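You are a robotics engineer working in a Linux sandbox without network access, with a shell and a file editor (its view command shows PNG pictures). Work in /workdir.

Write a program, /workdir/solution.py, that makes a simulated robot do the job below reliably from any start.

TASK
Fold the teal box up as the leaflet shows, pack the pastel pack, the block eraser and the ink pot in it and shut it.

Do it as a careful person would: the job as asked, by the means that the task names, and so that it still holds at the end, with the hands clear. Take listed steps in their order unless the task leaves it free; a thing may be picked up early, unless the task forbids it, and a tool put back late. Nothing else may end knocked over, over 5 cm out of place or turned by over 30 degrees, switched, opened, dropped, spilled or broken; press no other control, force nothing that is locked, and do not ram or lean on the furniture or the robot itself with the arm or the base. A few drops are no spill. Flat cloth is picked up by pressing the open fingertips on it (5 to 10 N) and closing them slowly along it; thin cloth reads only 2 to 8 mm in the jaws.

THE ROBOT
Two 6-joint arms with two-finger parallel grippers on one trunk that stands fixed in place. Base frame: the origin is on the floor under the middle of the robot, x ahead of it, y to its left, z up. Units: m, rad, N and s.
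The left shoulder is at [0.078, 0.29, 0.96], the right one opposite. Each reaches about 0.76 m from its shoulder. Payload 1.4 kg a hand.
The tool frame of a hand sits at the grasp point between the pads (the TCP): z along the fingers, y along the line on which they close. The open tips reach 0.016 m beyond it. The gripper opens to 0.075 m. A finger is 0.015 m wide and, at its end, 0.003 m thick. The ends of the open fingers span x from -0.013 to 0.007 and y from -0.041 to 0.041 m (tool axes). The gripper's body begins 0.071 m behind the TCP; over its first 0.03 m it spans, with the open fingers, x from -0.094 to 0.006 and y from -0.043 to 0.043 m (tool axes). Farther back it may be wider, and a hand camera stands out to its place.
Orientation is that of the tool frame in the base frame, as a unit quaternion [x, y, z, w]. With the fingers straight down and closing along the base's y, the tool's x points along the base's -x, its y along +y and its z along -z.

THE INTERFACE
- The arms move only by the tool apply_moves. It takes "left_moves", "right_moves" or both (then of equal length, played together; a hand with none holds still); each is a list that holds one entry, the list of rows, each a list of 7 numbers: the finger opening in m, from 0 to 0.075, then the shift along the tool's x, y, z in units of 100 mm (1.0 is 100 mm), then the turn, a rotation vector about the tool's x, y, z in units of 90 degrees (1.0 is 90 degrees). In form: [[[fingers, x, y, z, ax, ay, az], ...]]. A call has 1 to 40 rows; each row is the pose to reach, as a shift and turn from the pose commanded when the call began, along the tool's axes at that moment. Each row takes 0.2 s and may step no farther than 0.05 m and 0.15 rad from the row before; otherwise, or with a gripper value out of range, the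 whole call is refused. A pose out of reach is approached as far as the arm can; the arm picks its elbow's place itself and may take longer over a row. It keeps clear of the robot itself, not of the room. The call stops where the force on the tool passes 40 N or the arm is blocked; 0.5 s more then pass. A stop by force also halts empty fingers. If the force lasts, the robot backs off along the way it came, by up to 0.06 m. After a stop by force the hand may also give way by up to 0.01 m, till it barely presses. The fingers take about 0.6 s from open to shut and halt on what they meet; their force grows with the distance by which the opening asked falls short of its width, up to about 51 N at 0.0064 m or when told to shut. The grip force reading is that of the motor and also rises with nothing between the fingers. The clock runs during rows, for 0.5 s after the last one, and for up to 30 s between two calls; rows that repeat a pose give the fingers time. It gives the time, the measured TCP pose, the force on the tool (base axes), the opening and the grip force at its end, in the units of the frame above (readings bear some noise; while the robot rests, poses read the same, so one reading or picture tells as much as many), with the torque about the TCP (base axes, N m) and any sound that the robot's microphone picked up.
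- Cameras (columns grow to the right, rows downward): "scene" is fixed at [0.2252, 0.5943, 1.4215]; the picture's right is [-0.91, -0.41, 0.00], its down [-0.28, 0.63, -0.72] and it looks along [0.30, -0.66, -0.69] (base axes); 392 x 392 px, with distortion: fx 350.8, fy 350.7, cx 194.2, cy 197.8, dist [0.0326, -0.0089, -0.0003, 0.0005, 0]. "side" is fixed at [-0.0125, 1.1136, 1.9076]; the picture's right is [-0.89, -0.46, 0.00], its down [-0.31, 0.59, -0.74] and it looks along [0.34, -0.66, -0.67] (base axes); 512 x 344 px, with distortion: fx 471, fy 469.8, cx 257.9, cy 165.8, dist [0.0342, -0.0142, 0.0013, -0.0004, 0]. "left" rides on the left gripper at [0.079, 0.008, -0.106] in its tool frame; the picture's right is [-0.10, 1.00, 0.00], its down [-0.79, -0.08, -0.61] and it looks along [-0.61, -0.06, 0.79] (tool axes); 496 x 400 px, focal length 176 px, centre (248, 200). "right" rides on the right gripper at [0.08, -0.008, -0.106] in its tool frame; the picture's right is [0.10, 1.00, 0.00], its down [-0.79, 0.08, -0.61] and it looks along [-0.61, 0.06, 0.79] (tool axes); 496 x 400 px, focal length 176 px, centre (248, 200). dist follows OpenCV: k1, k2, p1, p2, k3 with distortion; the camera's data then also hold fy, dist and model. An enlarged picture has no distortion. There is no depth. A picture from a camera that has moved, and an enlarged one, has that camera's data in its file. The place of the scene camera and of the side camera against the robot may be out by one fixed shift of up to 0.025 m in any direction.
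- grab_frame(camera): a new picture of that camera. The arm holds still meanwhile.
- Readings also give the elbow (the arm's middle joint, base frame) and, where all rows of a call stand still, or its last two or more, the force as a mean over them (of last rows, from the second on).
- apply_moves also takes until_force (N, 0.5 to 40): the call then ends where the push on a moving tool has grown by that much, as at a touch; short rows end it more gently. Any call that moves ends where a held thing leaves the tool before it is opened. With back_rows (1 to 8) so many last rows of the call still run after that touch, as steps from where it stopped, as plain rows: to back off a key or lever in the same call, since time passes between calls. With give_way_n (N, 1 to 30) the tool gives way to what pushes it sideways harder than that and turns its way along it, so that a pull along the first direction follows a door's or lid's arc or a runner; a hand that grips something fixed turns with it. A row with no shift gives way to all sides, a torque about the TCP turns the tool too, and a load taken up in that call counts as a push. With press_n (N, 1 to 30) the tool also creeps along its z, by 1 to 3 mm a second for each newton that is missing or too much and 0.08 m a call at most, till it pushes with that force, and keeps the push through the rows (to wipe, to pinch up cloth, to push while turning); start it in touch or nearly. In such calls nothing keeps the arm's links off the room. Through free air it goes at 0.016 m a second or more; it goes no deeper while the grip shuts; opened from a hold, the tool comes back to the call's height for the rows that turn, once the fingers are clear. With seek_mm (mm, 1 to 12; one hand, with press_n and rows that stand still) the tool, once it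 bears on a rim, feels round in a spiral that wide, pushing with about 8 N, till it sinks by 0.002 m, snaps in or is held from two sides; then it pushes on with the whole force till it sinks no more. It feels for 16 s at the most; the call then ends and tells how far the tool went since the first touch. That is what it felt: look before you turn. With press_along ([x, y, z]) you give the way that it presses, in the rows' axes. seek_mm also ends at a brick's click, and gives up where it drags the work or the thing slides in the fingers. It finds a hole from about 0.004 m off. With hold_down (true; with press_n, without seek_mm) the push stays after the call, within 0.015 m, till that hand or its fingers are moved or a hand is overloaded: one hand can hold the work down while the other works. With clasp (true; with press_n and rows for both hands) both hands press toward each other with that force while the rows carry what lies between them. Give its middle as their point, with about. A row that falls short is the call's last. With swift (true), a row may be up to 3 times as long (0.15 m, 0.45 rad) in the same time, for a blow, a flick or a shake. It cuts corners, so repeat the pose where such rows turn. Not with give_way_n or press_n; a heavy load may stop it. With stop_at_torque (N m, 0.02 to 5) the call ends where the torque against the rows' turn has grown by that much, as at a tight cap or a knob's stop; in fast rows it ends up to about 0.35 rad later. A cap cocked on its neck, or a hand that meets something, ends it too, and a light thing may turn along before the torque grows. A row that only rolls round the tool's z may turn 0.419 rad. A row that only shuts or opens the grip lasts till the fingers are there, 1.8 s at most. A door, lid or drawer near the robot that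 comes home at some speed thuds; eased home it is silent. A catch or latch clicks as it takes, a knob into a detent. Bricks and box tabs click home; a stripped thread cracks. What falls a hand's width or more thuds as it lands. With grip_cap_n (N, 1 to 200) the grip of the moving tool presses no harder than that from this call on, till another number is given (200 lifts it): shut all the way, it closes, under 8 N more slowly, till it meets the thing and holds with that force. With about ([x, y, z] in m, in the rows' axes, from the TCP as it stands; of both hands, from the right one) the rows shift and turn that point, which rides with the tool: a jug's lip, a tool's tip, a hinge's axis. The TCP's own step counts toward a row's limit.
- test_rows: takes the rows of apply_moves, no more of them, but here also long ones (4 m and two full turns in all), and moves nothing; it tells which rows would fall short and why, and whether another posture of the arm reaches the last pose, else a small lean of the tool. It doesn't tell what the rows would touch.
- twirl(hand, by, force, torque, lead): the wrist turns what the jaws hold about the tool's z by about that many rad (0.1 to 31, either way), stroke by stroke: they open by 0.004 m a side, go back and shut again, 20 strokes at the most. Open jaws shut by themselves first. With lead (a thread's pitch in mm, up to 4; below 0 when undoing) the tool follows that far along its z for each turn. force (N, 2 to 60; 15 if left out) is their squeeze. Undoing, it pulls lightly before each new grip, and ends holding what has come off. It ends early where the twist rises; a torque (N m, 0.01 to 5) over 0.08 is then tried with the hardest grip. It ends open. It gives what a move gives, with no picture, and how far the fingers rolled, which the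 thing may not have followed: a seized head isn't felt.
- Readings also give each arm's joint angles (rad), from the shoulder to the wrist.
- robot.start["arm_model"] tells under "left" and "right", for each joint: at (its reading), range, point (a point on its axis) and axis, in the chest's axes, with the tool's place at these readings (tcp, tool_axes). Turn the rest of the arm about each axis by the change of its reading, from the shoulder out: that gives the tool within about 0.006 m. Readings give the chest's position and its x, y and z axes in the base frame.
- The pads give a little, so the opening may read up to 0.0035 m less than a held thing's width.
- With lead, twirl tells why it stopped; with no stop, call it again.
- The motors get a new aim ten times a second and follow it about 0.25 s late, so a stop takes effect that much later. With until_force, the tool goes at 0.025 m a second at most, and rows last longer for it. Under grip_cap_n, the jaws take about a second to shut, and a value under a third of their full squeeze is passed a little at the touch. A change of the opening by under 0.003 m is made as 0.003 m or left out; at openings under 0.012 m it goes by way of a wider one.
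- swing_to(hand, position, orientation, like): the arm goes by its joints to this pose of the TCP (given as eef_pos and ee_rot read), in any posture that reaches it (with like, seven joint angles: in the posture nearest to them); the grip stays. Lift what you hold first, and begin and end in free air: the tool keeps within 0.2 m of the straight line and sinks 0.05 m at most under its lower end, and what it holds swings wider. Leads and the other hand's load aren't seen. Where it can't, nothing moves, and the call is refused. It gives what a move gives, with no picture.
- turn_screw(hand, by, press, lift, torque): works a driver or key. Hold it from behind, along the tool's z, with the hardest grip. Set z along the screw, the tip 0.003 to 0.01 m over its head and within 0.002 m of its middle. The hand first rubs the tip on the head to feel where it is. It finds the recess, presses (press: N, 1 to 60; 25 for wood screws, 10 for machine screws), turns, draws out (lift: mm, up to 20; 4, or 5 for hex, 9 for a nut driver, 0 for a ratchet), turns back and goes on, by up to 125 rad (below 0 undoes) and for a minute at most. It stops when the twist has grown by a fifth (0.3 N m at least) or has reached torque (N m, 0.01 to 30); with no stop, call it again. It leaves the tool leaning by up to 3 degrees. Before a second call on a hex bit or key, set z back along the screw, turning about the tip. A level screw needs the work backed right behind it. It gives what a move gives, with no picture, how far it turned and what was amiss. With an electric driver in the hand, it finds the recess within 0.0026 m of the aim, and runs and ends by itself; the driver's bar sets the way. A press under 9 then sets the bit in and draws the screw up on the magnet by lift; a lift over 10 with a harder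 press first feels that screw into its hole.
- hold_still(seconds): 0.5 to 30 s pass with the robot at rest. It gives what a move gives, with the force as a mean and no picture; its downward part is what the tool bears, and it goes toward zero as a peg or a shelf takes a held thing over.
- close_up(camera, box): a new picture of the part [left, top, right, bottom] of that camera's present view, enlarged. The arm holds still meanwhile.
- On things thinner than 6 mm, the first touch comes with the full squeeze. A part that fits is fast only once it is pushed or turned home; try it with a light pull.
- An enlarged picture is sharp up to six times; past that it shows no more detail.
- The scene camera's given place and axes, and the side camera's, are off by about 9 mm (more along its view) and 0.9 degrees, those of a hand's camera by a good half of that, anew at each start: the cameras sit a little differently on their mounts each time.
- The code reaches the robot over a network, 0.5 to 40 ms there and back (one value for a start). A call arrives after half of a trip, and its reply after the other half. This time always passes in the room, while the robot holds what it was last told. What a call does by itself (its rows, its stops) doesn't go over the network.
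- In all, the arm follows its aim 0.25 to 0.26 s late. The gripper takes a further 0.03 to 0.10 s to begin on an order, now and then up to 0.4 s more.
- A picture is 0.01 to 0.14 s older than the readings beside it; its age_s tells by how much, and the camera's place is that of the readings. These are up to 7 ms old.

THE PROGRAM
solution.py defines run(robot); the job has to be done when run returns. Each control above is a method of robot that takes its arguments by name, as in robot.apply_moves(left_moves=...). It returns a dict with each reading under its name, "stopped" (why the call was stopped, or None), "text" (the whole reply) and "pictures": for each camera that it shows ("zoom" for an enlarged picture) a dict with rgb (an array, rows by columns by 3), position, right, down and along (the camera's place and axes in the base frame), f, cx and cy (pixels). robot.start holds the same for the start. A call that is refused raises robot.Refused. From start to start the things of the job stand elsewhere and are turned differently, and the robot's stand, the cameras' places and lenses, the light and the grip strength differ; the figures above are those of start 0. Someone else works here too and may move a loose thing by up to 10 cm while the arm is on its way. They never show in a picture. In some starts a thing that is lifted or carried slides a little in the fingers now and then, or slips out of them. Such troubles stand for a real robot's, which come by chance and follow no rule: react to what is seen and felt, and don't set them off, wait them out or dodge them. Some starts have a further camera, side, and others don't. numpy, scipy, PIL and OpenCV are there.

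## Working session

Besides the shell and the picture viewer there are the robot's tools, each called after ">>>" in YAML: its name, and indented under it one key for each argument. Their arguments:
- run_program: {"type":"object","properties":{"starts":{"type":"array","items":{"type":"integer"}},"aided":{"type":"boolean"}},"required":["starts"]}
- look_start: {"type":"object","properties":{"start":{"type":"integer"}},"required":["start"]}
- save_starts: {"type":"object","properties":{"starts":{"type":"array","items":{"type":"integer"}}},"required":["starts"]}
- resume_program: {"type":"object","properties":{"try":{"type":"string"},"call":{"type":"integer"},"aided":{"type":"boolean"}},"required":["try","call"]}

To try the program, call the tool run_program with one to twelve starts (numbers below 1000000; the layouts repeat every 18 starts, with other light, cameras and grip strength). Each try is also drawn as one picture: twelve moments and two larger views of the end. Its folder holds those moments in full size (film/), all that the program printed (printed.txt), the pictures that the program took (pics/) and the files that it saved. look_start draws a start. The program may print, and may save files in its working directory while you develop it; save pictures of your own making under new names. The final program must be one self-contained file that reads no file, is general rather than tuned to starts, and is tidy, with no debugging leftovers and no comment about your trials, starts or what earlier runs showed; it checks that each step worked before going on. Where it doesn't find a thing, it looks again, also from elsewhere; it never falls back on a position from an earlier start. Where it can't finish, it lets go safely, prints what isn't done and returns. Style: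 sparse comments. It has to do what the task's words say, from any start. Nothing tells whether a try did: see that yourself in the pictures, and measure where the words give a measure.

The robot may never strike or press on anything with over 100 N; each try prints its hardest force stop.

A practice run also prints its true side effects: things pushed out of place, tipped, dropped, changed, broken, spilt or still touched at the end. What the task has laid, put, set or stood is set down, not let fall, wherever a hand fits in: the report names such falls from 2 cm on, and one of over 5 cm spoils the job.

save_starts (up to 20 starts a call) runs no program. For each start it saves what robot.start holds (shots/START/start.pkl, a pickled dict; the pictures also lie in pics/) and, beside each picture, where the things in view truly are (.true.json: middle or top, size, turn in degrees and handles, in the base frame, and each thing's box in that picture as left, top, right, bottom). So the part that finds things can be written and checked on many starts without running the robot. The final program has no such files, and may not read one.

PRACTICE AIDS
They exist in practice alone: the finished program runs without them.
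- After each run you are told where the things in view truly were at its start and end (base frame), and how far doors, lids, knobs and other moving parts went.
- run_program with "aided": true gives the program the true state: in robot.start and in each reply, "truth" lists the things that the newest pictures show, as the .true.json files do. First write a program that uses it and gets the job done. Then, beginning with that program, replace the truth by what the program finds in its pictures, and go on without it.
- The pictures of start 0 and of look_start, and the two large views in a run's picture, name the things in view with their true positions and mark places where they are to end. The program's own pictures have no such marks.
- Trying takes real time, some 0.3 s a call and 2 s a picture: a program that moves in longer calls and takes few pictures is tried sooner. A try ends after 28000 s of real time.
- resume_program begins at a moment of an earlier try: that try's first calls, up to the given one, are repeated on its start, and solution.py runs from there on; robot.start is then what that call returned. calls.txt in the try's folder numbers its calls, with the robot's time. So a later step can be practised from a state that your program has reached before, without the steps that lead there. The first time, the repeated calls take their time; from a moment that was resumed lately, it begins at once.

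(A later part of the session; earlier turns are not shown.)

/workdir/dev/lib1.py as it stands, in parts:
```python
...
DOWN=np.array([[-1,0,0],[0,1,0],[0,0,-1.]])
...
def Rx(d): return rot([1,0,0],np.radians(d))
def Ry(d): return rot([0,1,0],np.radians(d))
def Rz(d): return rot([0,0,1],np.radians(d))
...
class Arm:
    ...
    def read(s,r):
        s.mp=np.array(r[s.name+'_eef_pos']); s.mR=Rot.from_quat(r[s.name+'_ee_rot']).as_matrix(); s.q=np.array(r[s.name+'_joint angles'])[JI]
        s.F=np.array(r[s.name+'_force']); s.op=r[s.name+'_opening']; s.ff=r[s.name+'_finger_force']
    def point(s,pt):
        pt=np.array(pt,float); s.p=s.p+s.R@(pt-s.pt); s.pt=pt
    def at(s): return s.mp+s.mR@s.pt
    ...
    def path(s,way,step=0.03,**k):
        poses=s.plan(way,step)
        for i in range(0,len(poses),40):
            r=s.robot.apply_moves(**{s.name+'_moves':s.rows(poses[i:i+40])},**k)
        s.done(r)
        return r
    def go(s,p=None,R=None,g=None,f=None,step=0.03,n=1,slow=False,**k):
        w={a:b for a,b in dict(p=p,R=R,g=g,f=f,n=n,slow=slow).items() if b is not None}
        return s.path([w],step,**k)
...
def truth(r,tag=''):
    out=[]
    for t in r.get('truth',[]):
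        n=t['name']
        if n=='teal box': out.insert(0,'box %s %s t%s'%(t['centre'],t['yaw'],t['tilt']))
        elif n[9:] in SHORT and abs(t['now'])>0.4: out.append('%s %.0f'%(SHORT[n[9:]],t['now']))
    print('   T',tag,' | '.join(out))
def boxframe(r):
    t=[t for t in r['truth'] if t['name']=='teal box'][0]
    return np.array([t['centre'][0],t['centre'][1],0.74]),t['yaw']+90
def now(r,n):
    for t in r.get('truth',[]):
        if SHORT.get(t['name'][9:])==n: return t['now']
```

```bash
cd /workdir; head -c 700 runs/011_start0/printed.txt
cat > dev/e7.py <<'E'
def run(robot):
    L=Arm(robot,'left');Rr=Arm(robot,'right')
    c,yaw=boxframe(robot.start)
    B=lambda u,v,z: c+Rz(yaw)@np.array([u,v,z])
    V=lambda u,v,z: Rz(yaw)@np.array([u,v,z])
    R1=Rz(45)@Ry(-20)@DOWN
    Rr.path([dict(p=B(-0.01,-0.05,0.06),R=R1,g=0),dict(p=B(-0.01,-0.05,0.006),step=0.015),dict(f=[0,0,-22])])
    L.point([0,0.0375,0.016])
    L.done=lambda r: L.read(r)
    for tilt,pitch,F in ((5,0,7),(15,0,4),(30,0,7),(45,0,7),(15,20,7),(15,-15,7),(15,0,7)):
        print('==',tilt,pitch,F)
        R2=Rz(yaw)@Rx(-tilt)@Ry(-pitch)@DOWN
        r=L.path([dict(p=B(0,0.156,0.02),R=R2,g=0.075,f=[0,0,0]),dict(p=B(0,0.152,0.002),step=0.01),dict(f=[0,0,-2]),dict(p=B(0,0.146,0.002),f=V(0,-F,-1.5),n=3)])
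        z0=L.at()[2]; v0=L.at()[1]; a0=now(r,'LS')
        print('z0 %.1f a0 %.1f'%((z0-0.74)*1e3,a0))
        for k in range(1,10):
            r=L.go(B(0,0.146,0.002+0.0015*k),f=V(0,-F,0))
            a=now(r,'LS')
            print('  dz %.1f edge %.1f dv %.1f'%((L.at()[2]-z0)*1e3,44*np.sin(np.radians(a-a0)),(L.at()[1]-v0)*1e3),L.F)
            if L.at()[1]-v0<-0.008 or a>9: break
        r=L.go(f=[0,0,0]); truth(r)
E
cat dev/lib1.py dev/e7.py > solution.py
```

```text
/workdir/runs/011_start0 ['stopped', 'text', 't', 'left_eef_pos', 'left_ee_rot', 'left_force', 'left_mean force', 'left_torque', 'left_opening', 'left_finger_force', 'left_joint angles', 'left_elbow', 'right_eef_pos', 'right_ee_rot', 'right_force', 'right_mean force', 'right_torque', 'right_opening', 'right_finger_force', 'right_joint angles', 'right_elbow', 'chest position', 'chest axes', 'truth', 'pictures', 'arm_model'] ['Refused', 'start']
l  e [-12.   -0.2 -12.7] eq [ -4.  30.  21. -10.  -7.  -4.] F [0.9 0.3 1.4] op 0.0 35.7 
l  e [-7.6  0.9 -8.2] eq [-4. 22. 11.  1. -8. -3.] F [-1.   2.6 -2.1] op 0.0 35.7 
   T  box [0.412, 0.098, 0.741] -85.0 t0 | LS 55
l  e [-8.5  6.7 -4.5] eq [-15. 
```

>>> run_program:
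  starts: [0]
  aided: true

```text
start 0: the program ran to its end; ended at 61 s after 55 calls; force stops 0; side effects: kit box is still touched; picture: runs/012_start0/film.png
truly, at the start (base frame, m): teal box middle [0.411, 0.104, 0.741], turned -85.0 degrees; pastel pack middle [0.433, -0.11, 0.748], turned -36.0 degrees; teal box inside top [0.413, 0.104, 0.743], turned -85.0 degrees; block eraser middle [0.319, -0.12, 0.748], turned 38.0 degrees; ink pot middle [0.638, -0.056, 0.755], turned 167.0 degrees; teal box wall top middle [0.301, 0.094, 0.741], turned to -0.0 degrees (shut 90.0, open 0.0); teal box front wall middle [0.326, 0.096, 0.741], turned to -0.0 degrees (shut 90.0, open 0.0); teal box inner wall middle [0.276, 0.092, 0.741], turned to 0.0 degrees (shut 90.0, open 0.0); teal box left front ear middle [0.313, 0.219, 0.741], turned to -0.0 degrees (shut 90.0, open 0.0); teal box right front ear middle [0.334, -0.026, 0.741], turned to -0.0 degrees (shut 90.0, open 0.0); teal box left side middle [0.4, 0.227, 0.741], turned to 0.0 degrees (shut 90.0, open 0.0); teal box right side middle [0.422, -0.019, 0.741], turned to 0.0 degrees (shut 90.0, open 0.0); teal box back wall middle [0.496, 0.111, 0.741], turned to -0.0 degrees (shut 90.0, open 0.0); teal box left back ear middle [0.485, 0.234, 0.741], turned to 0.0 degrees (shut 90.0, open 0.0); teal box right back ear middle [0.506, -0.011, 0.741], turned to 0.0 degrees (shut 90.0, open 0.0); teal box lid middle [0.577, 0.118, 0.741], turned to -0.0 degrees (shut 90.0, open 0.0)
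truly, at the end (base frame, m): teal box middle [0.411, 0.103, 0.741], turned -85.0 degrees; pastel pack middle [0.433, -0.11, 0.748], turned -36.0 degrees; teal box inside top [0.413, 0.103, 0.743], turned -85.0 degrees; block eraser middle [0.319, -0.12, 0.748], turned 38.0 degrees; ink pot middle [0.638, -0.056, 0.755], turned 167.0 degrees; teal box left side middle [0.401, 0.226, 0.742], turned to 0.0 degrees (shut 90.0, open 0.0); teal box right side middle [0.422, -0.02, 0.742], turned to 0.0 degrees (shut 90.0, open 0.0); teal box front wall middle [0.326, 0.096, 0.742], turned to 0.0 degrees (shut 90.0, open 0.0); teal box left back ear middle [0.486, 0.232, 0.742], turned to 0.0 degrees (shut 90.0, open 0.0); teal box right front ear middle [0.334, -0.027, 0.742], turned to 0.0 degrees (shut 90.0, open 0.0); teal box left front ear middle [0.313, 0.218, 0.742], turned to 0.0 degrees (shut 90.0, open 0.0); teal box wall top middle [0.301, 0.093, 0.742], turned to -0.0 degrees (shut 90.0, open 0.0); teal box back wall middle [0.497, 0.11, 0.741], turned to 0.0 degrees (shut 90.0, open 0.0); teal box right back ear middle [0.506, -0.013, 0.742], turned to 0.0 degrees (shut 90.0, open 0.0); teal box inner wall middle [0.277, 0.091, 0.742], turned to -0.0 degrees (shut 90.0, open 0.0); teal box left lid wing middle [0.57, 0.229, 0.742], turned to 0.0 degrees (shut 90.0, open 0.0)
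truly, parts that move: teal box wall top turns from 90 (shut) to 0 (open) degrees: -0 at the start, -0 to -0 on the way, -0 at the end; teal box front wall turns from 90 (shut) to 0 (open) degrees: -0 at the start, -0 to -0 on the way, 0 at the end; teal box inner wall turns from 90 (shut) to 0 (open) degrees: 0 at the start, 0 to 0 on the way, -0 at the end; teal box left front ear turns from 90 (shut) to 0 (open) degrees: -0 at the start, -0 to -0 on the way, 0 at the end; teal box right front ear turns from 90 (shut) to 0 (open) degrees: -0 at the start, -0 to -0 on the way, 0 at the end; teal box left side turns from 90 (shut) to 0 (open) degrees: 0 at the start, 0 to 10.4 on the way, 0 at the end; teal box right side turns from 90 (shut) to 0 (open) degrees: 0 at the start, 0 to 0 on the way, 0 at the end; teal box back wall turns from 90 (shut) to 0 (open) degrees: -0 at the start, -0 to -0 on the way, 0 at the end
r  e [-9.7 -2.6 -5.3] eq [  6.   0.  17.   6. -13. -13.] F [-0.4  0.8 24.5] op 0.0 39.6 
== 5 0 7
z0 1.0 a0 -0.0
  dz 0.0 edge 0.0 dv 0.0 [ 0.1  8.8 -0.9]
  dz 1.5 edge 1.3 dv 0.1 [-1.7  7.8 -1.4]
  dz 1.7 edge 1.5 dv 0.1 [ 0.2  7.5 -1.7]
  dz 3.1 edge 3.0 dv -0.2 [ 0.4  7.7 -2.4]
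  dz 4.7 edge 4.5 dv -0.1 [-0.3  7.7 -3.2]
  dz 5.5 edge 5.4 dv -0.1 [ 0.4  7.6 -3.3]
  dz 6.6 edge 6.7 dv -0.3 [-0.5  7.7 -2.8]
  dz 7.8 edge 7.9 dv -0.7 [-0.2  7.2 -3.9]
   T  box [0.411, 0.104, 0.741] -85.0 t0
== 15 0 4
z0 1.2 a0 0.0
  dz 0.0 edge 0.2 dv -6.6 [-0.4  5.  -1. ]
  dz 1.1 edge 1.2 dv -6.8 [-0.5  4.  -2.1]
  dz 3.1 edge 3.1 dv -6.8 [-0.1  3.  -3. ]
  dz 3.5 edge 3.5 dv -6.8 [-0.4  3.2 -2.8]
  dz 4.8 edge 4.1 dv -7.0 [ 0.   3.8 -3.4]
  dz 11.0 edge 0.5 dv -24.9 [-0.1 -0.5 -0.4]
   T  box [0.411, 0.104, 0.741] -85.0 t0 | LS 1
== 30 0 7
z0 2.5 a0 0.0
  dz -0.0 edge 0.0 dv -0.1 [0.  7.5 0.4]
  dz 0.9 edge 0.9 dv -0.1 [ 0.4  7.5 -2. ]
  dz 2.3 edge 1.6 dv -0.3 [ 1.   6.1 -1.5]
  dz 13.2 edge 0.1 dv -26.8 [ 0.6 -0.1 -0.2]
   T  box [0.411, 0.103, 0.741] -85.0 t0
== 45 0 7
z0 7.0 a0 -0.0
  dz 1.4 edge 0.0 dv -1.3 [ 0.4  3.  -1.9]
  dz 10.9 edge 0.0 dv -21.4 [ 1.7 -0.1 -0.4]
   T  box [0.411, 0.103, 0.741] -85.0 t0
== 15 20 7
z0 -2.8 a0 -0.0
  dz 0.6 edge 0.5 dv -0.3 [-0.9  6.9 -1.5]
  dz 3.5 edge 3.6 dv -0.4 [-1.3  6.7 -2.8]
  dz 16.1 edge 0.6 dv -25.5 [ 0.2  0.7 -1.1]
   T  box [0.411, 0.103, 0.741] -85.0 t0 | LS 1
== 15 -15 7
z0 7.0 a0 0.8
  dz 0.1 edge 0.0 dv -0.1 [-2.3  6.8  0.9]
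  dz 1.9 edge 1.2 dv 0.2 [-1.3  7.8 -1.1]
  dz 2.2 edge 1.3 dv 0.1 [-1.3  6.8 -1.8]
  dz 2.6 edge 1.8 dv -0.1 [-0.2  8.4 -1.8]
  dz 2.8 edge 1.9 dv -0.1 [ 0.   7.3 -1.6]
  dz 3.0 edge 2.1 dv -0.2 [ 0.2  8.1 -1.1]
  dz 3.1 edge 2.1 dv -0.2 [ 0.7  8.5 -2. ]
  dz 3.1 edge 2.2 dv -0.2 [ 0.3  7.8 -2.2]
  dz 3.8 edge 2.9 dv -0.0 [ 0.4  6.7 -2.4]
   T  box [0.411, 0.103, 0.741] -85.0 t0 | LS 1
== 15 0 7
z0 0.8 a0 0.5
  dz 0.1 edge 0.0 dv 0.1 [-0.9  7.3  0.2]
  dz 0.5 edge 0.5 dv 0.1 [ 0.6  7.3 -1.9]
  dz 3.4 edge 3.0 dv 0.3 [-0.3  4.6 -2.6]
  dz 4.0 edge 3.8 dv 0.1 [ 0.   3.8 -3. ]
  dz 4.9 edge 4.7 dv 0.2 [ 0.4  4.4 -3.6]
  dz 5.7 edge 5.4 dv -0.2 [ 0.   3.9 -3.4]
  dz 7.8 edge 2.5 dv -0.3 [-0.1  1.9 -1.6]
  dz 16.4 edge -0.4 dv -25.3 [-0.5  0.1  0.1]
   T  box [0.411, 0.103, 0.741] -85.0 t0
```

```bash
cd /workdir; cat $(ls -d runs/* | tail -1)/printed.txt
```

```text
r  e [-9.7 -2.6 -5.3] eq [  6.   0.  17.   6. -13. -13.] F [-0.4  0.8 24.5] op 0.0 39.6 
== 5 0 7
z0 1.0 a0 -0.0
  dz 0.0 edge 0.0 dv 0.0 [ 0.1  8.8 -0.9]
  dz 1.5 edge 1.3 dv 0.1 [-1.7  7.8 -1.4]
  dz 1.7 edge 1.5 dv 0.1 [ 0.2  7.5 -1.7]
  dz 3.1 edge 3.0 dv -0.2 [ 0.4  7.7 -2.4]
  dz 4.7 edge 4.5 dv -0.1 [-0.3  7.7 -3.2]
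  dz 5.5 edge 5.4 dv -0.1 [ 0.4  7.6 -3.3]
  dz 6.6 edge 6.7 dv -0.3 [-0.5  7.7 -2.8]
  dz 7.8 edge 7.9 dv -0.7 [-0.2  7.2 -3.9]
   T  box [0.411, 0.104, 0.741] -85.0 t0
== 15 0 4
z0 1.2 a0 0.0
  dz 0.0 edge 0.2 dv -6.6 [-0.4  5.  -1. ]
  dz 1.1 edge 1.2 dv -6.8 [-0.5  4.  -2.1]
  dz 3.1 edge 3.1 dv -6.8 [-0.1  3.  -3. ]
  dz 3.5 edge 3.5 dv -6.8 [-0.4  3.2 -2.8]
  dz 4.8 edge 4.1 dv -7.0 [ 0.   3.8 -3.4]
  dz 11.0 edge 0.5 dv -24.9 [-0.1 -0.5 -0.4]
   T  box [0.411, 0.104, 0.741] -85.0 t0 | LS 1
== 30 0 7
z0 2.5 a0 0.0
  dz -0.0 edge 0.0 dv -0.1 [0.  7.5 0.4]
  dz 0.9 edge 0.9 dv -0.1 [ 0.4  7.5 -2. ]
  dz 2.3 edge 1.6 dv -0.3 [ 1.   6.1 -1.5]
  dz 13.2 edge 0.1 dv -26.8 [ 0.6 -0.1 -0.2]
   T  box [0.411, 0.103, 0.741] -85.0 t0
== 45 0 7
z0 7.0 a0 -0.0
  dz 1.4 edge 0.0 dv -1.3 [ 0.4  3.  -1.9]
  dz 10.9 edge 0.0 dv -21.4 [ 1.7 -0.1 -0.4]
   T  box [0.411, 0.103, 0.741] -85.0 t0
== 15 20 7
z0 -2.8 a0 -0.0
  dz 0.6 edge 0.5 dv -0.3 [-0.9  6.9 -1.5]
  dz 3.5 edge 3.6 dv -0.4 [-1.3  6.7 -2.8]
  dz 16.1 edge 0.6 dv -25.5 [ 0.2  0.7 -1.1]
   T  box [0.411, 0.103, 0.741] -85.0 t0 | LS 1
== 15 -15 7
z0 7.0 a0 0.8
  dz 0.1 edge 0.0 dv -0.1 [-2.3  6.8  0.9]
  dz 1.9 edge 1.2 dv 0.2 [-1.3  7.8 -1.1]
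  dz 2.2 edge 1.3 dv 0.1 [-1.3  6.8 -1.8]
  dz 2.6 edge 1.8 dv -0.1 [-0.2  8.4 -1.8]
  dz 2.8 edge 1.9 dv -0.1 [ 0.   7.3 -1.6]
  dz 3.0 edge 2.1 dv -0.2 [ 0.2  8.1 -1.1]
  dz 3.1 edge 2.1 dv -0.2 [ 0.7  8.5 -2. ]
  dz 3.1 edge 2.2 dv -0.2 [ 0.3  7.8 -2.2]
  dz 3.8 edge 2.9 dv -0.0 [ 0.4  6.7 -2.4]
   T  box [0.411, 0.103, 0.741] -85.0 t0 | LS 1
== 15 0 7
z0 0.8 a0 0.5
  dz 0.1 edge 0.0 dv 0.1 [-0.9  7.3  0.2]
  dz 0.5 edge 0.5 dv 0.1 [ 0.6  7.3 -1.9]
  dz 3.4 edge 3.0 dv 0.3 [-0.3  4.6 -2.6]
  dz 4.0 edge 3.8 dv 0.1 [ 0.   3.8 -3. ]
  dz 4.9 edge 4.7 dv 0.2 [ 0.4  4.4 -3.6]
  dz 5.7 edge 5.4 dv -0.2 [ 0.   3.9 -3.4]
  dz 7.8 edge 2.5 dv -0.3 [-0.1  1.9 -1.6]
  dz 16.4 edge -0.4 dv -25.3 [-0.5  0.1  0.1]
   T  box [0.411, 0.103, 0.741] -85.0 t0
```

```bash
cd /workdir
cat > tmp/prof.py <<'E'
import cv2,json,numpy as np,sys
sys.path.insert(0,'dev')
from lib0 import *
def rect(f,org,ax,ay,xr,yr,s=6):
    im=cv2.imread(f+'.png'); c=json.load(open(f+'.json'))
    X,Y=np.meshgrid(np.arange(xr[0],xr[1],1/s),np.arange(yr[0],yr[1],1/s))
    P=org+X[...,None]*1e-3*ax+Y[...,None]*1e-3*ay-np.array(c['position'])
    z=P@np.array(c['along']); u=c['cx']+c['f']*(P@np.array(c['right']))/z; v=c['cy']+c['f']*(P@np.array(c['down']))/z
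    o=cv2.remap(im,u.astype('f4'),v.astype('f4'),cv2.INTER_CUBIC)
    o=(255*(o/255.)**0.6).astype('u1')
    for x in range(xr[0],xr[1],10):
        cv2.line(o,((x-xr[0])*s,0),((x-xr[0])*s,o.shape[0]),(0,0,255),1); cv2.putText(o,str(x),((x-xr[0])*s+2,12),0,0.4,(255,0,0))
    for y in range(yr[0],yr[1],10):
        cv2.line(o,(0,(y-yr[0])*s),(o.shape[1],(y-yr[0])*s),(0,0,255),1); cv2.putText(o,str(y),(2,(y-yr[0])*s+12),0,0.4,(255,0,0))
    return o
a=rect('runs/006_start0/pics/005_zoom',np.array([0.3726,-0.1193+0.008,0.8815]),np.array([-1,0,0.]),np.array([0,0,-1.]),(-120,30),(-100,40))
import pickle
c=json.load(open('runs/006_start0/pics/015_left.json'))
Rc=np.array([c['right'],c['down'],c['along']]).T
Rt=np.array([[-0.10,1,0],[-0.79,-0.08,-0.61],[-0.61,-0.06,0.79]]).T
R=Rc@np.linalg.inv(Rt); p=np.array(c['position'])-R@np.array([0.079,0.008,-0.106])
b=rect('runs/006_start0/pics/015_left',p+R[:,0]*0.005,R[:,1],R[:,2],(-70,70),(-100,40))
cv2.imwrite('tmp/a.png',np.hstack([a,b]))
E
python3 tmp/prof.py
```

```text
(no output)
```

View /workdir/tmp/a.png

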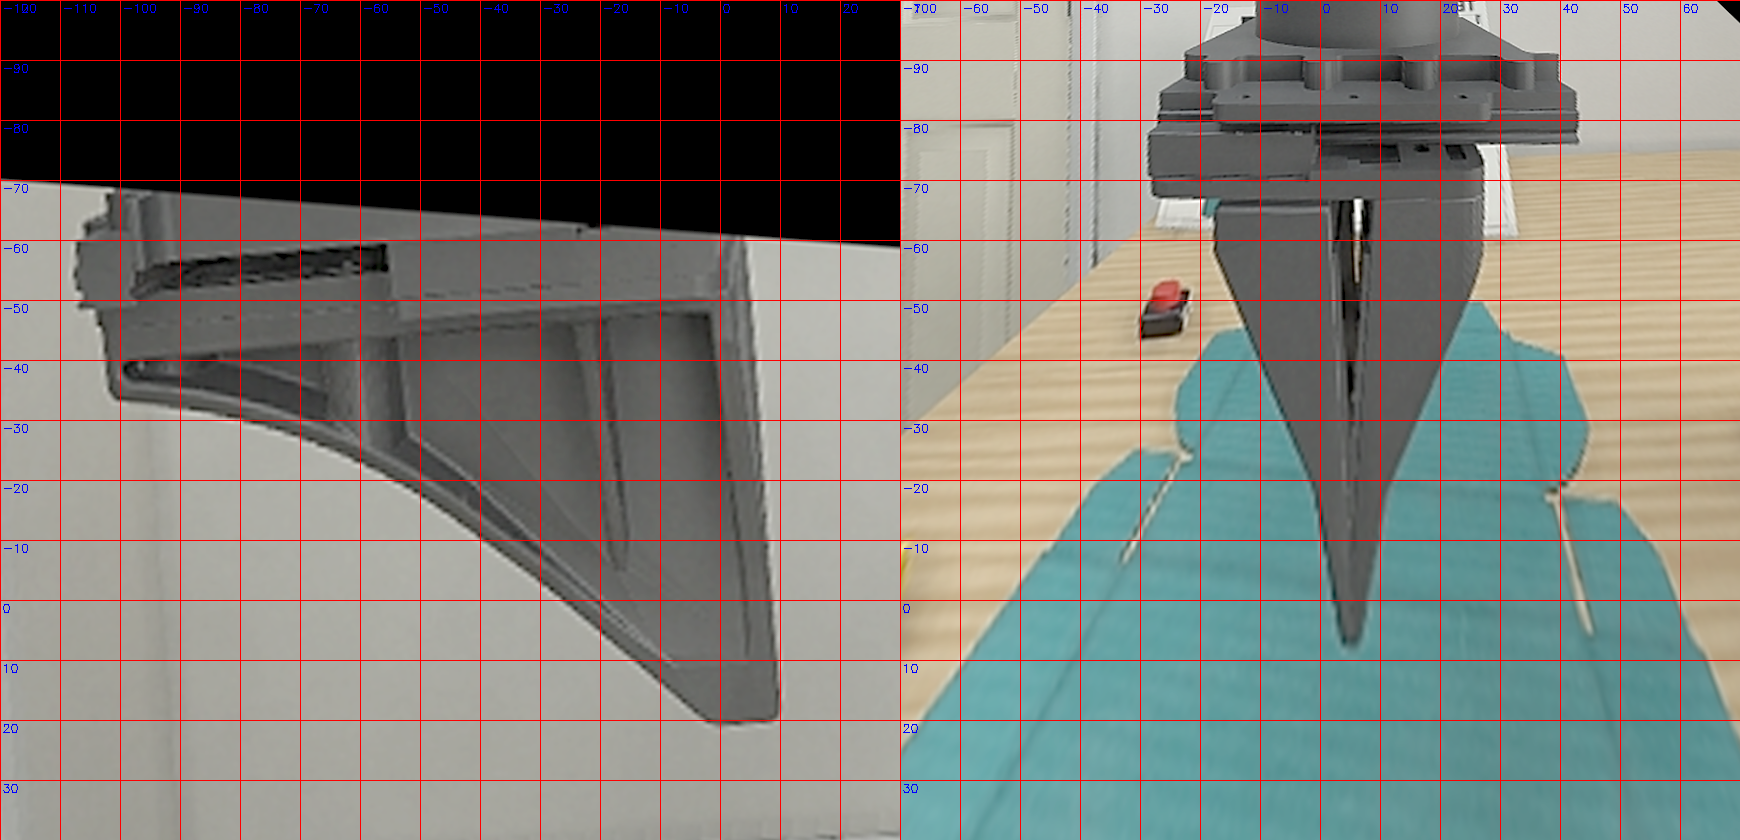

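```bash
cd /workdir
cat > tmp/top.py <<'E'
import cv2,pickle,numpy as np
def top(c,xr=(0.1,0.95),yr=(-0.35,0.55),s=420):
    Y,X=np.meshgrid(np.arange(yr[1],yr[0],-1/s),np.arange(xr[1],xr[0],-1/s))
    P=np.stack([X,Y,np.full_like(X,0.741)],-1)-c['position']
    z=P@c['along']; a=P@c['right']/z; b=P@c['down']/z
    if 'dist' in c:
        r2=a*a+b*b; k=1+c['dist'][0]*r2+c['dist'][1]*r2*r2; a*=k;b*=k
    u=c['cx']+c['f']*a; v=c['cy']+c.get('fy',c['f'])*b
    return cv2.remap(c['rgb'][...,::-1].copy(),u.astype('f4'),v.astype('f4'),cv2.INTER_LINEAR)
ims=[]
for s in range(18):
    d=pickle.load(open(f'shots/{s}/start.pkl','rb'))
    A=np.stack([top(d['pictures'][k]) for k in d['pictures']]).astype(float)
    val=A.max(-1); sat=(A.max(-1)-A.min(-1))/(val+10)
    w=np.array([1.0 if k in('scene','side') else 1.3 for k in d['pictures']])[:,None,None]
    i=np.argmax(np.minimum(sat,0.3)*w*(val>45),0)
    o=np.take_along_axis(A,i[None,...,None],0)[0].astype('u1').copy()
    for x in np.arange(0.2,0.95,0.1): cv2.line(o,(0,int((0.95-x)*420)),(400,int((0.95-x)*420)),(255,255,255) if abs(x-0.4)>0.01 else (0,0,255),1)
    for y in np.arange(-0.3,0.55,0.1): cv2.line(o,(int((0.55-y)*420),0),(int((0.55-y)*420),400),(255,255,255) if abs(y)>0.01 else (0,0,255),1)
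    cv2.putText(o,str(s),(5,25),0,0.9,(0,255,255),2); ims.append(o)
while len(ims)%5: ims.append(np.zeros_like(o))
cv2.imwrite('tmp/a.png',np.vstack([np.hstack(ims[i:i+5]) for i in range(0,len(ims),5)]))
E
python3 tmp/top.py
```

```text
(no output)
```

View /workdir/tmp/a.png

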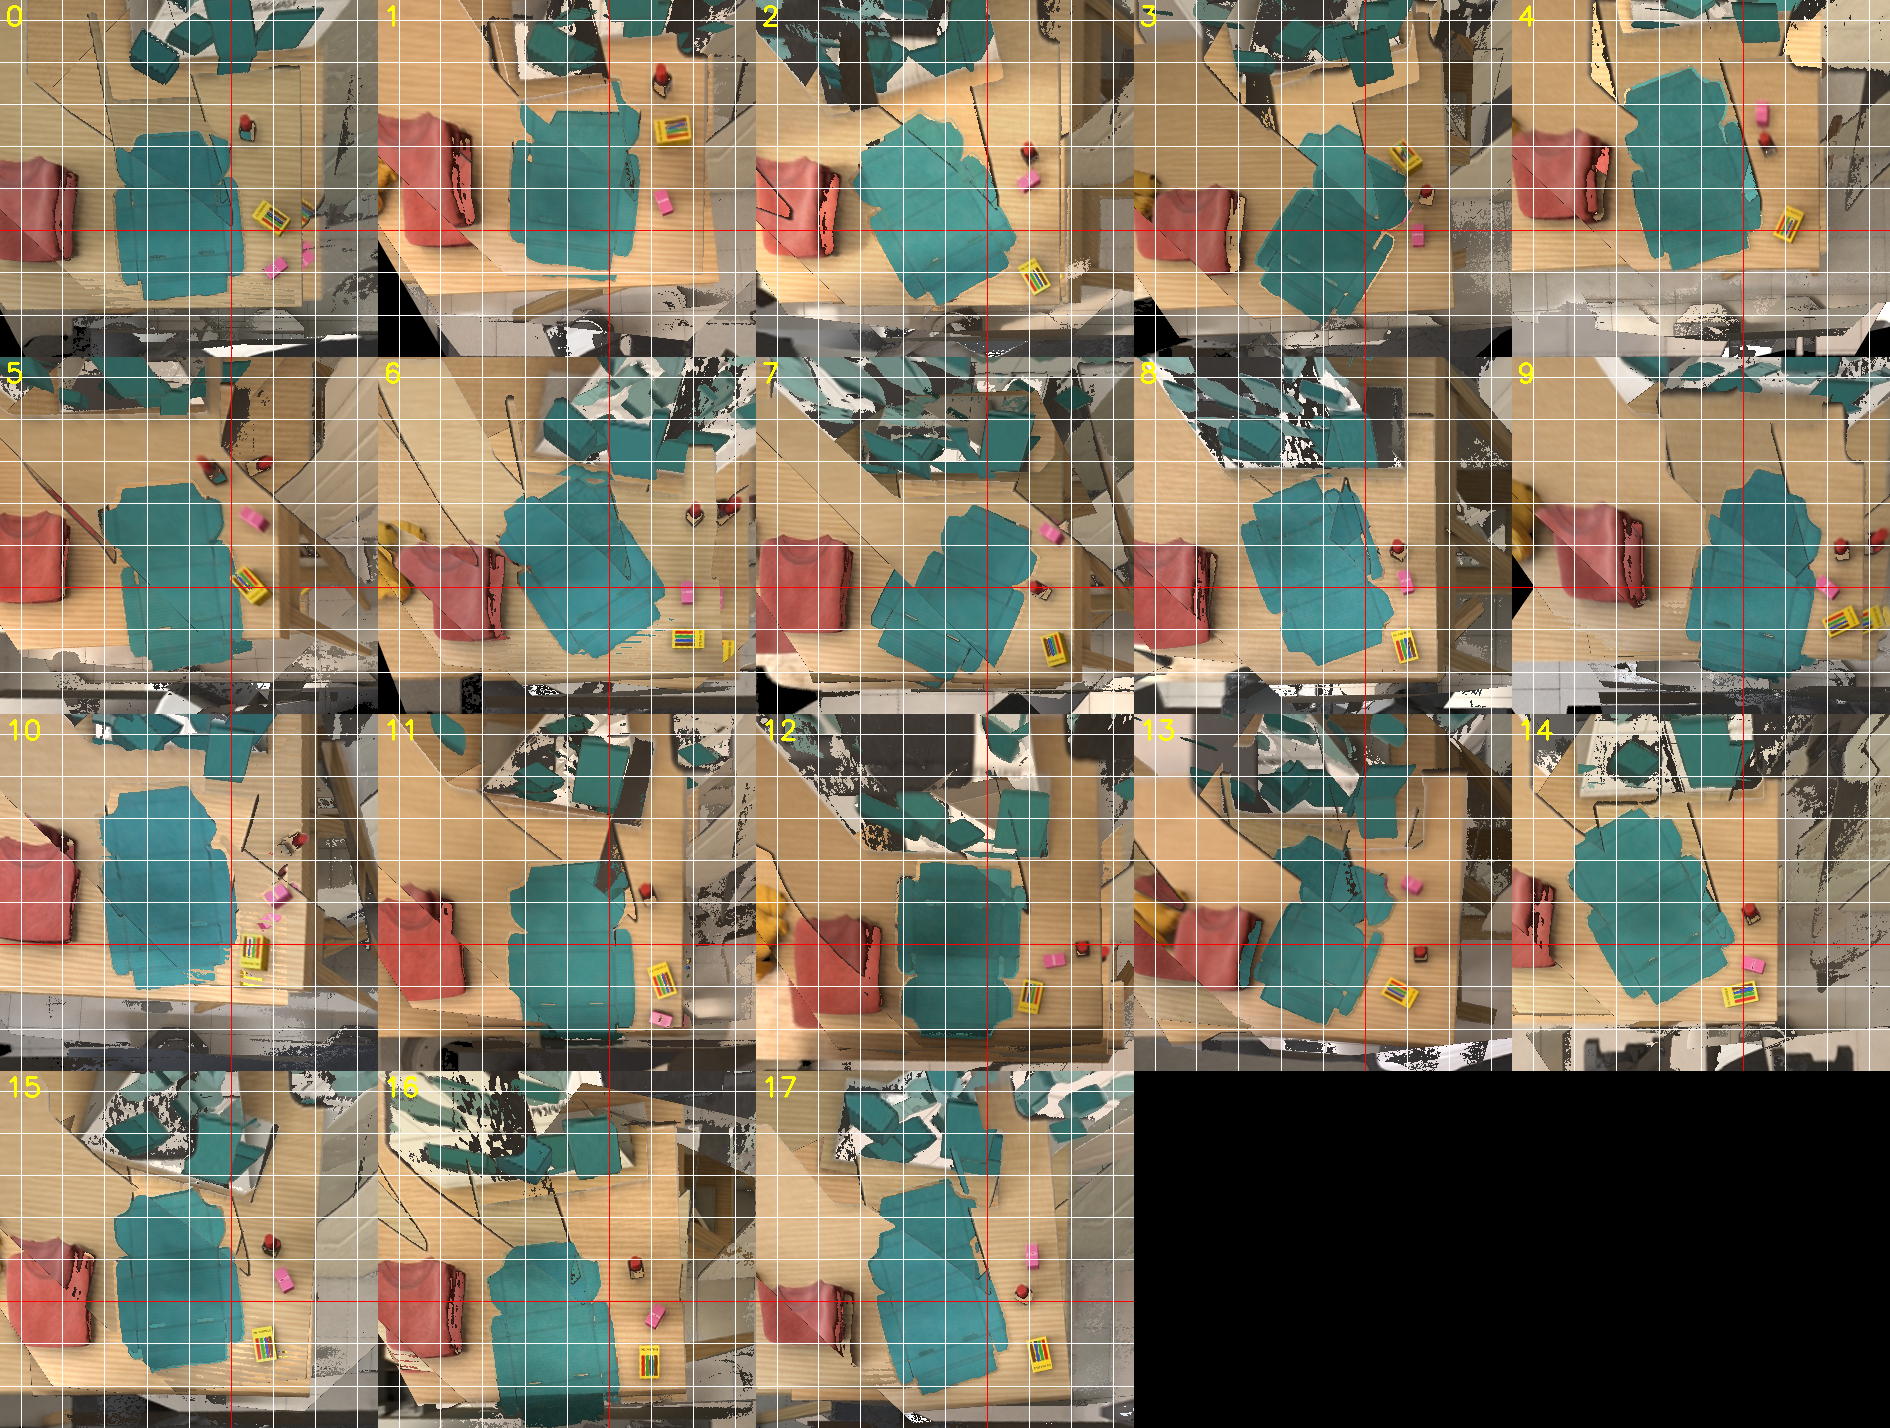

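```bash
cd /workdir
cat > dev/lib2.py <<'E'
import numpy as np, pickle
from scipy.spatial.transform import Rotation as Rot
np.set_printoptions(precision=3,suppress=True,linewidth=200)
DOWN=np.array([[-1,0,0],[0,1,0],[0,0,-1.]])
def rot(a,t):
    K=np.array([[0,-a[2],a[1]],[a[2],0,-a[0]],[-a[1],a[0],0]]); return np.eye(3)+np.sin(t)*K+(1-np.cos(t))*K@K
def Rx(d): return rot([1,0,0],np.radians(d))
def Ry(d): return rot([0,1,0],np.radians(d))
def Rz(d): return rot([0,0,1],np.radians(d))
def cs(d): return np.cos(np.radians(d)),np.sin(np.radians(d))
JI=[0,1,3,4,5,6]
KP=np.array([80,80,80,10,10,10.])
FR=np.array([0.005,0.018,0.016,0.020,0.022,0.022])
BIAS=np.array([0,0.003,0,0,0,0])
def slerp(A,B,t): return A@Rot.from_rotvec(Rot.from_matrix(A.T@B).as_rotvec()*t).as_matrix()
def ang(A,B): return np.linalg.norm(Rot.from_matrix(A.T@B).as_rotvec())
class Kin:
    def __init__(s,m,CH):
        k=JI
        s.at=np.array(m['at'])[k]; s.rng=np.array(m['range'])[k]; s.pt=np.array(m['point'])[k]+CH; s.ax=np.array(m['axis'])[k]
        s.ax/=np.linalg.norm(s.ax,axis=1)[:,None]
        s.tcp=np.array(m['tcp'])+CH; s.R0=Rot.from_matrix(np.array(m['tool_axes']).T).as_matrix()
    def fk(s,q):
        R=np.eye(3);t=np.zeros(3);P=[];A=[]
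        for i in range(6):
            P.append(R@s.pt[i]+t);A.append(R@s.ax[i])
            Ri=rot(s.ax[i],q[i]-s.at[i]); t=t+R@(s.pt[i]-Ri@s.pt[i]); R=R@Ri
        return R@s.tcp+t,R@s.R0,np.array(P),np.array(A)
    def ik(s,p,R,q=None,it=40,margin=0.04):
        q=s.at.copy() if q is None else q.copy()
        for _ in range(it):
            x,Q,P,A=s.fk(q)
            e=np.r_[p-x,0.2*Rot.from_matrix(R@Q.T).as_rotvec()]
            if np.linalg.norm(e)<2e-5: break
            J=np.vstack([np.cross(A,x-P).T,0.2*A.T])
            dq=J.T@np.linalg.solve(J@J.T+1e-4*np.eye(6),e)
            q=np.clip(q+dq*min(1,0.4/abs(dq).max()),s.rng[:,0]+margin,s.rng[:,1]-margin)
        return q,np.linalg.norm(e)
class Arm:
    def __init__(s,name,start):
        s.name=name
        s.K=Kin(start['arm_model'][name],np.array(start['chest position']))
        s.read(start)
        s.cp=s.mp.copy(); s.cR=s.mR.copy(); s.g=s.op
        s.finger=0; s.R=s.mR.copy(); s.p=s.at(); s.f=np.zeros(3); s.sg=np.zeros(6); s.qd=s.q.copy()
    def read(s,r):
        s.mp=np.array(r[s.name+'_eef_pos']); s.mR=Rot.from_quat(r[s.name+'_ee_rot']).as_matrix(); s.q=np.array(r[s.name+'_joint angles'])[JI]
        s.F=np.array(r[s.name+'_force']); s.op=r[s.name+'_opening']; s.ff=r[s.name+'_finger_force']
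    def tip(s,g): return np.array([0,s.finger*g/2,0.016])
    def use(s,finger):
        a=s.tip(s.g); s.finger=finger; s.p=s.p+s.R@(s.tip(s.g)-a)
    def at(s): return s.mp+s.mR@s.tip(s.op)
    def plan(s,way,step):
        out=[]
        for w in way:
            p=np.array(w.get('p',s.p),float); R=w.get('R',s.R); g=w.get('g',s.g); f=np.array(w.get('f',s.f),float); st=w.get('step',step)
            n=int(max(w.get('n',1),np.ceil(np.linalg.norm(p-s.p)/st),np.ceil(ang(R,s.R)/0.13),np.ceil(np.linalg.norm(f-s.f)/4),np.ceil(abs(g-s.g)/0.026)))
            for i in range(1,n+1):
                t=i/n; pi=s.p+(p-s.p)*t; Ri=slerp(s.R,R,t); fi=s.f+(f-s.f)*t; gi=s.g+(g-s.g)*t
                q,e=s.K.ik(pi-Ri@s.tip(gi),Ri,s.qd)
                if e>1e-3: print('UNREACHABLE',s.name,pi,e,q)
                s.sg=np.clip(s.sg+(q-s.qd)/0.004,-1,1); s.qd=q
                x,Q,P,A=s.K.fk(q)
                qc=q+s.sg*FR-BIAS+np.cross(A,pi-P)@fi/KP
                x,Q,_,_=s.K.fk(np.clip(qc,s.K.rng[:,0]+0.02,s.K.rng[:,1]-0.02))
                out.append((x,Q,gi))
            s.p,s.R,s.g,s.f=p,R,g,f
        res=[];cp,cR=s.cp,s.cR
        for x,Q,g in out:
            n=int(max(1,np.ceil(np.linalg.norm(x-cp)/0.049),np.ceil(ang(cR,Q)/0.147)))
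            res+=[(cp+(x-cp)*i/n,slerp(cR,Q,i/n),g) for i in range(1,n+1)]
            cp,cR=x,Q
        return res
    def rows(s,poses):
        rows=[[float(np.clip(g,0,0.075))]+list(s.cR.T@(x-s.cp)*10)+list(Rot.from_matrix(s.cR.T@Q).as_rotvec()/(np.pi/2)) for x,Q,g in poses]
        s.cp,s.cR=poses[-1][:2]
        return [rows]
    def path(s,way,step=0.035,tag='',**k):
        poses=s.plan(way,step)
        for i in range(0,len(poses),40):
            r=call('apply_moves',**{s.name+'_moves':s.rows(poses[i:i+40])},**k)
            if r['stopped'] or 'out of reach' in r['text']:
                print('STOP',r['stopped'],[l for l in r['text'].split('\n') if 'reach' in l]); s.cp,s.cR=s.mp.copy(),s.mR.copy()
                break
        print('%d %s %s'%(G.n,s.name[0],tag),'e',np.round(Rz(-G.yaw)@(s.at()-s.p)*1e3).astype(int),'F',np.round(Rz(-G.yaw)@s.F).astype(int),'op %.1f'%(s.op*1e3),'|',truth(r))
        return r
    def go(s,p=None,R=None,g=None,f=None,step=0.035,n=1,**k):
        w={a:b for a,b in dict(p=p,R=R,g=g,f=f,n=n).items() if b is not None}
        return s.path([w],step,**k)
    def az(s,p):
        d=p-s.K.pt[0]; return np.degrees(np.arctan2(d[1],d[0]))
    def lean(s,pts,R,axis=None,extra=2):
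        pts=np.atleast_2d(pts)
        if axis is None: c,n=cs(s.az(pts[0])); axis=np.array([n,-c,0])
        for t in range(0,70,3):
            Q=rot(axis,np.radians(t))@R
            if all(s.K.ik(p-Q@s.tip(s.g),Q,margin=0.1)[1]<1e-3 for p in pts): return Q
        print('NO LEAN'); return R
class G: n=0; ang={}; yaw=0; things={}
SHORT={'left side':'LS','right side':'RS','left front ear':'LFE','right front ear':'RFE','left back ear':'LBE','right back ear':'RBE','front wall':'FW','wall top':'WT','inner wall':'IW','back wall':'BW','lid':'LID','lid flap':'FL','left lid wing':'LW','right lid wing':'RW'}
def truth(r):
    out=[]
    for t in r.get('truth',[]):
        n=t['name']; G.things[n]=t
        if n=='teal box':
            c=np.array([t['centre'][0],t['centre'][1],0.74])
            if not hasattr(G,'c') or np.abs(c-G.c).max()>0.0005 or t['yaw']+90!=G.yaw or t['tilt']: out.insert(0,'box %s %s t%s'%(t['centre'],t['yaw'],t['tilt']))
            G.c=c; G.yaw=t['yaw']+90
        elif n[9:] in SHORT:
            k=SHORT[n[9:]]
            if abs(t['now']-G.ang.get(k,0))>1: out.append('%s %.0f'%(k,t['now'])); G.ang[k]=t['now']
    return ' '.join(out)
def B(u,v,w): return G.c+Rz(G.yaw)@np.array([u,v,w])
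def V(u,v,w): return Rz(G.yaw)@np.array([u,v,w],float)
KNOWN=('t:','left_','right_','chest','left joints','right joints','truth')
def call(name,**k):
    r=getattr(G.robot,name)(**k); G.n+=1
    if 'left_eef_pos' in r:
        G.L.read(r); G.R.read(r)
    for l in r['text'].split('\n'):
        if name in('apply_moves','hold_still') and not l.startswith(KNOWN): print('   >>',l[:200])
    return r
def pic(cam,box=None):
    r=call('grab_frame',camera=cam) if box is None else call('close_up',camera=cam,box=box)
    print(G.n,'pic',cam,truth(r)); return r
def wait(t):
    r=call('hold_still',seconds=t); print(G.n,'wait',truth(r))
def mark(tag):
    pickle.dump({k:v for k,v in vars(G).items() if k[0]!='_' and k!='robot'},open('state_%s.pkl'%tag,'wb')); print('MARK',tag,G.n,{k:round(v) for k,v in G.ang.items()})
def begin(robot,state=None):
    G.robot=robot
    if state:
        for k,v in pickle.load(open('/workdir/runs/'+state,'rb')).items(): setattr(G,k,v)
    else:
        G.L=Arm('left',robot.start); G.R=Arm('right',robot.start)
    truth(robot.start)
    return G.L,G.R
E
python3 - <<'E'
s=open('/workdir/dev/lib2.py').read()
s=s.replace("""    pickle.dump({k:v for k,v in vars(G).items() if k[0]!='_' and k!='robot'},open('state_%s.pkl'%tag,'wb'))""","""    d={k:v for k,v in vars(G).items() if k[0]!='_' and k not in('robot','L','R')}
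    d['arms']=[{k:v for k,v in vars(a).items() if k!='K'} for a in (G.L,G.R)]
    pickle.dump(d,open('state_%s.pkl'%tag,'wb'))""")
s=s.replace("""    if state:
        for k,v in pickle.load(open('/workdir/runs/'+state,'rb')).items(): setattr(G,k,v)
    else:
        G.L=Arm('left',robot.start); G.R=Arm('right',robot.start)
""","""    G.L=Arm('left',robot.start); G.R=Arm('right',robot.start)
    if state:
        for k,v in pickle.load(open('/workdir/runs/'+state,'rb')).items(): setattr(G,k,v)
        vars(G.L).update(G.arms[0]); vars(G.R).update(G.arms[1])
""")
open('/workdir/dev/lib2.py','w').write(s)
E
cat > dev/prim.py <<'E'
UP=np.array([0,0,1.])
def hold(a,p,F=22,tilt=20,yaw=None,side=np.zeros(3)):
    a.use(0)
    az=a.az(p)
    R=a.lean([p,p+0.09*UP],Rz(az)@Ry(-tilt)@Rz(0 if yaw is None else yaw-az)@DOWN)
    a.path([dict(p=a.p+max(0,0.83-a.p[2])*UP,f=[0,0,0]),dict(p=p+0.09*UP,R=R,g=0),dict(p=p+0.006*UP,step=0.025),dict(f=-F*UP+side)],tag='hold')
def unhold(a,p=None):
    a.path([dict(f=[0,0,0]),dict(p=a.p+0.09*UP)]+([dict(p=p)] if p is not None else []),tag='unhold')
def edge_lift(a,H,n,L,R,F=10,top=45,g=0.06,depth=0):
    a.use(1 if R[:,1]@n>0 else -1)
    E=H+n*L
    a.path([dict(p=a.p+max(0,0.81-a.p[2])*UP,f=[0,0,0]),dict(p=E+0.009*n+0.05*UP,R=R,g=g),dict(p=E+0.007*n+(0.002-depth)*UP,step=0.015),dict(f=-2*UP),dict(p=E+(0.002-depth)*UP,f=-F*n-1.0*UP,n=4)],tag='touch')
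    way=[]
    for t in np.r_[np.arange(0,16,2),np.arange(16,top+1,4)]:
        c,s=cs(t); way.append(dict(p=H+L*(c*n+s*UP)+(0.002-depth)*UP,f=-F*(c*n+s*UP)+2*(c*UP-s*n)))
    a.path(way,tag='lift')
    ok=np.linalg.norm(a.at()-H)>L-0.008
    a.path([dict(f=[0,0,0]),dict(p=E+0.012*n+0.03*UP)],tag='let go')
    return ok
def overfold(a,H,n,L,R,top,F=3,wait_s=4):
    a.use(0)
    def at(t,r,off):
        c,s=cs(t); return dict(p=H+0.0015*UP+r*(c*n+s*UP)+off*(s*n-c*UP),f=F*(c*UP-s*n))
    way=[dict(p=H+(L+0.012)*n+0.02*UP,R=R,g=0),dict(p=H+(L+0.006)*n+0.005*UP,step=0.015)]
    way+=[at(t,L-0.004-0.008*min(1,(t-20)/50),0.005) for t in np.arange(20,top+1,(top-20)/12)]
    a.path(way,tag='over')
    wait(wait_s)
    a.path([dict(f=[0,0,0]),dict(p=H+0.07*UP,step=0.02)],tag='off')
def side(s):
    a,h=(G.L,G.R) if s>0 else (G.R,G.L)
    hold(h,B(-0.01,-s*0.05,0),side=V(0,s*3,0))
    for k in range(3):
        H,n=B(0,s*0.1015,0),V(0,s,0)
        if edge_lift(a,H,n,0.044,Rz(G.yaw)@Rx(-s*8)@DOWN): break
    overfold(a,B(0,s*0.1015,0),n,0.044,Rz(G.yaw)@Rx(-s*20)@DOWN,135)
def ear(s,e):
    a=G.L if s>0 else G.R
    a.use(-s)
    R=a.lean([B(e*0.06,s*0.06,0.08),B(e*0.11,s*0.06,0.03)],Rz(G.yaw)@DOWN,axis=V(0,-1,0))
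    w=0.028
    P=lambda du,v,z=w: B(e*(0.06+du),s*v,z)
    o=0.008*(-e)
    a.path([dict(p=a.p+max(0,0.81-a.p[2])*UP),dict(p=P(0.036+o,0.125,0.065),R=R,g=0.075),dict(p=P(0.036+o,0.125),step=0.02),
       dict(p=P(0.036+o,0.10),step=0.012),dict(p=P(0.028+o,0.08),step=0.012),dict(p=P(0.005+o,0.07),step=0.012),dict(p=P(-0.022+o,0.072),step=0.012)],tag='sweep')
    pic(a.name)
    a.path([dict(p=P(-0.025+o,0.103),g=0.005,n=6),dict(g=0,n=3)],tag='pinch',grip_cap_n=10)
    wait(3)
    pic(a.name)
    a.path([dict(p=P(-0.025+o,0.085),g=0.04,n=3),dict(p=P(-0.025+o,0.085,0.07),step=0.02)],tag='off')
E
cat > dev/e8.py <<'E'
def run(robot):
    L,R=begin(robot)
    side(1); mark('ls')
    ear(1,-1); mark('lfe')
    ear(1,1); mark('lbe')
    pic('scene')
E
cat dev/lib2.py dev/prim.py dev/e8.py > solution.py
```

```text
(no output)
```

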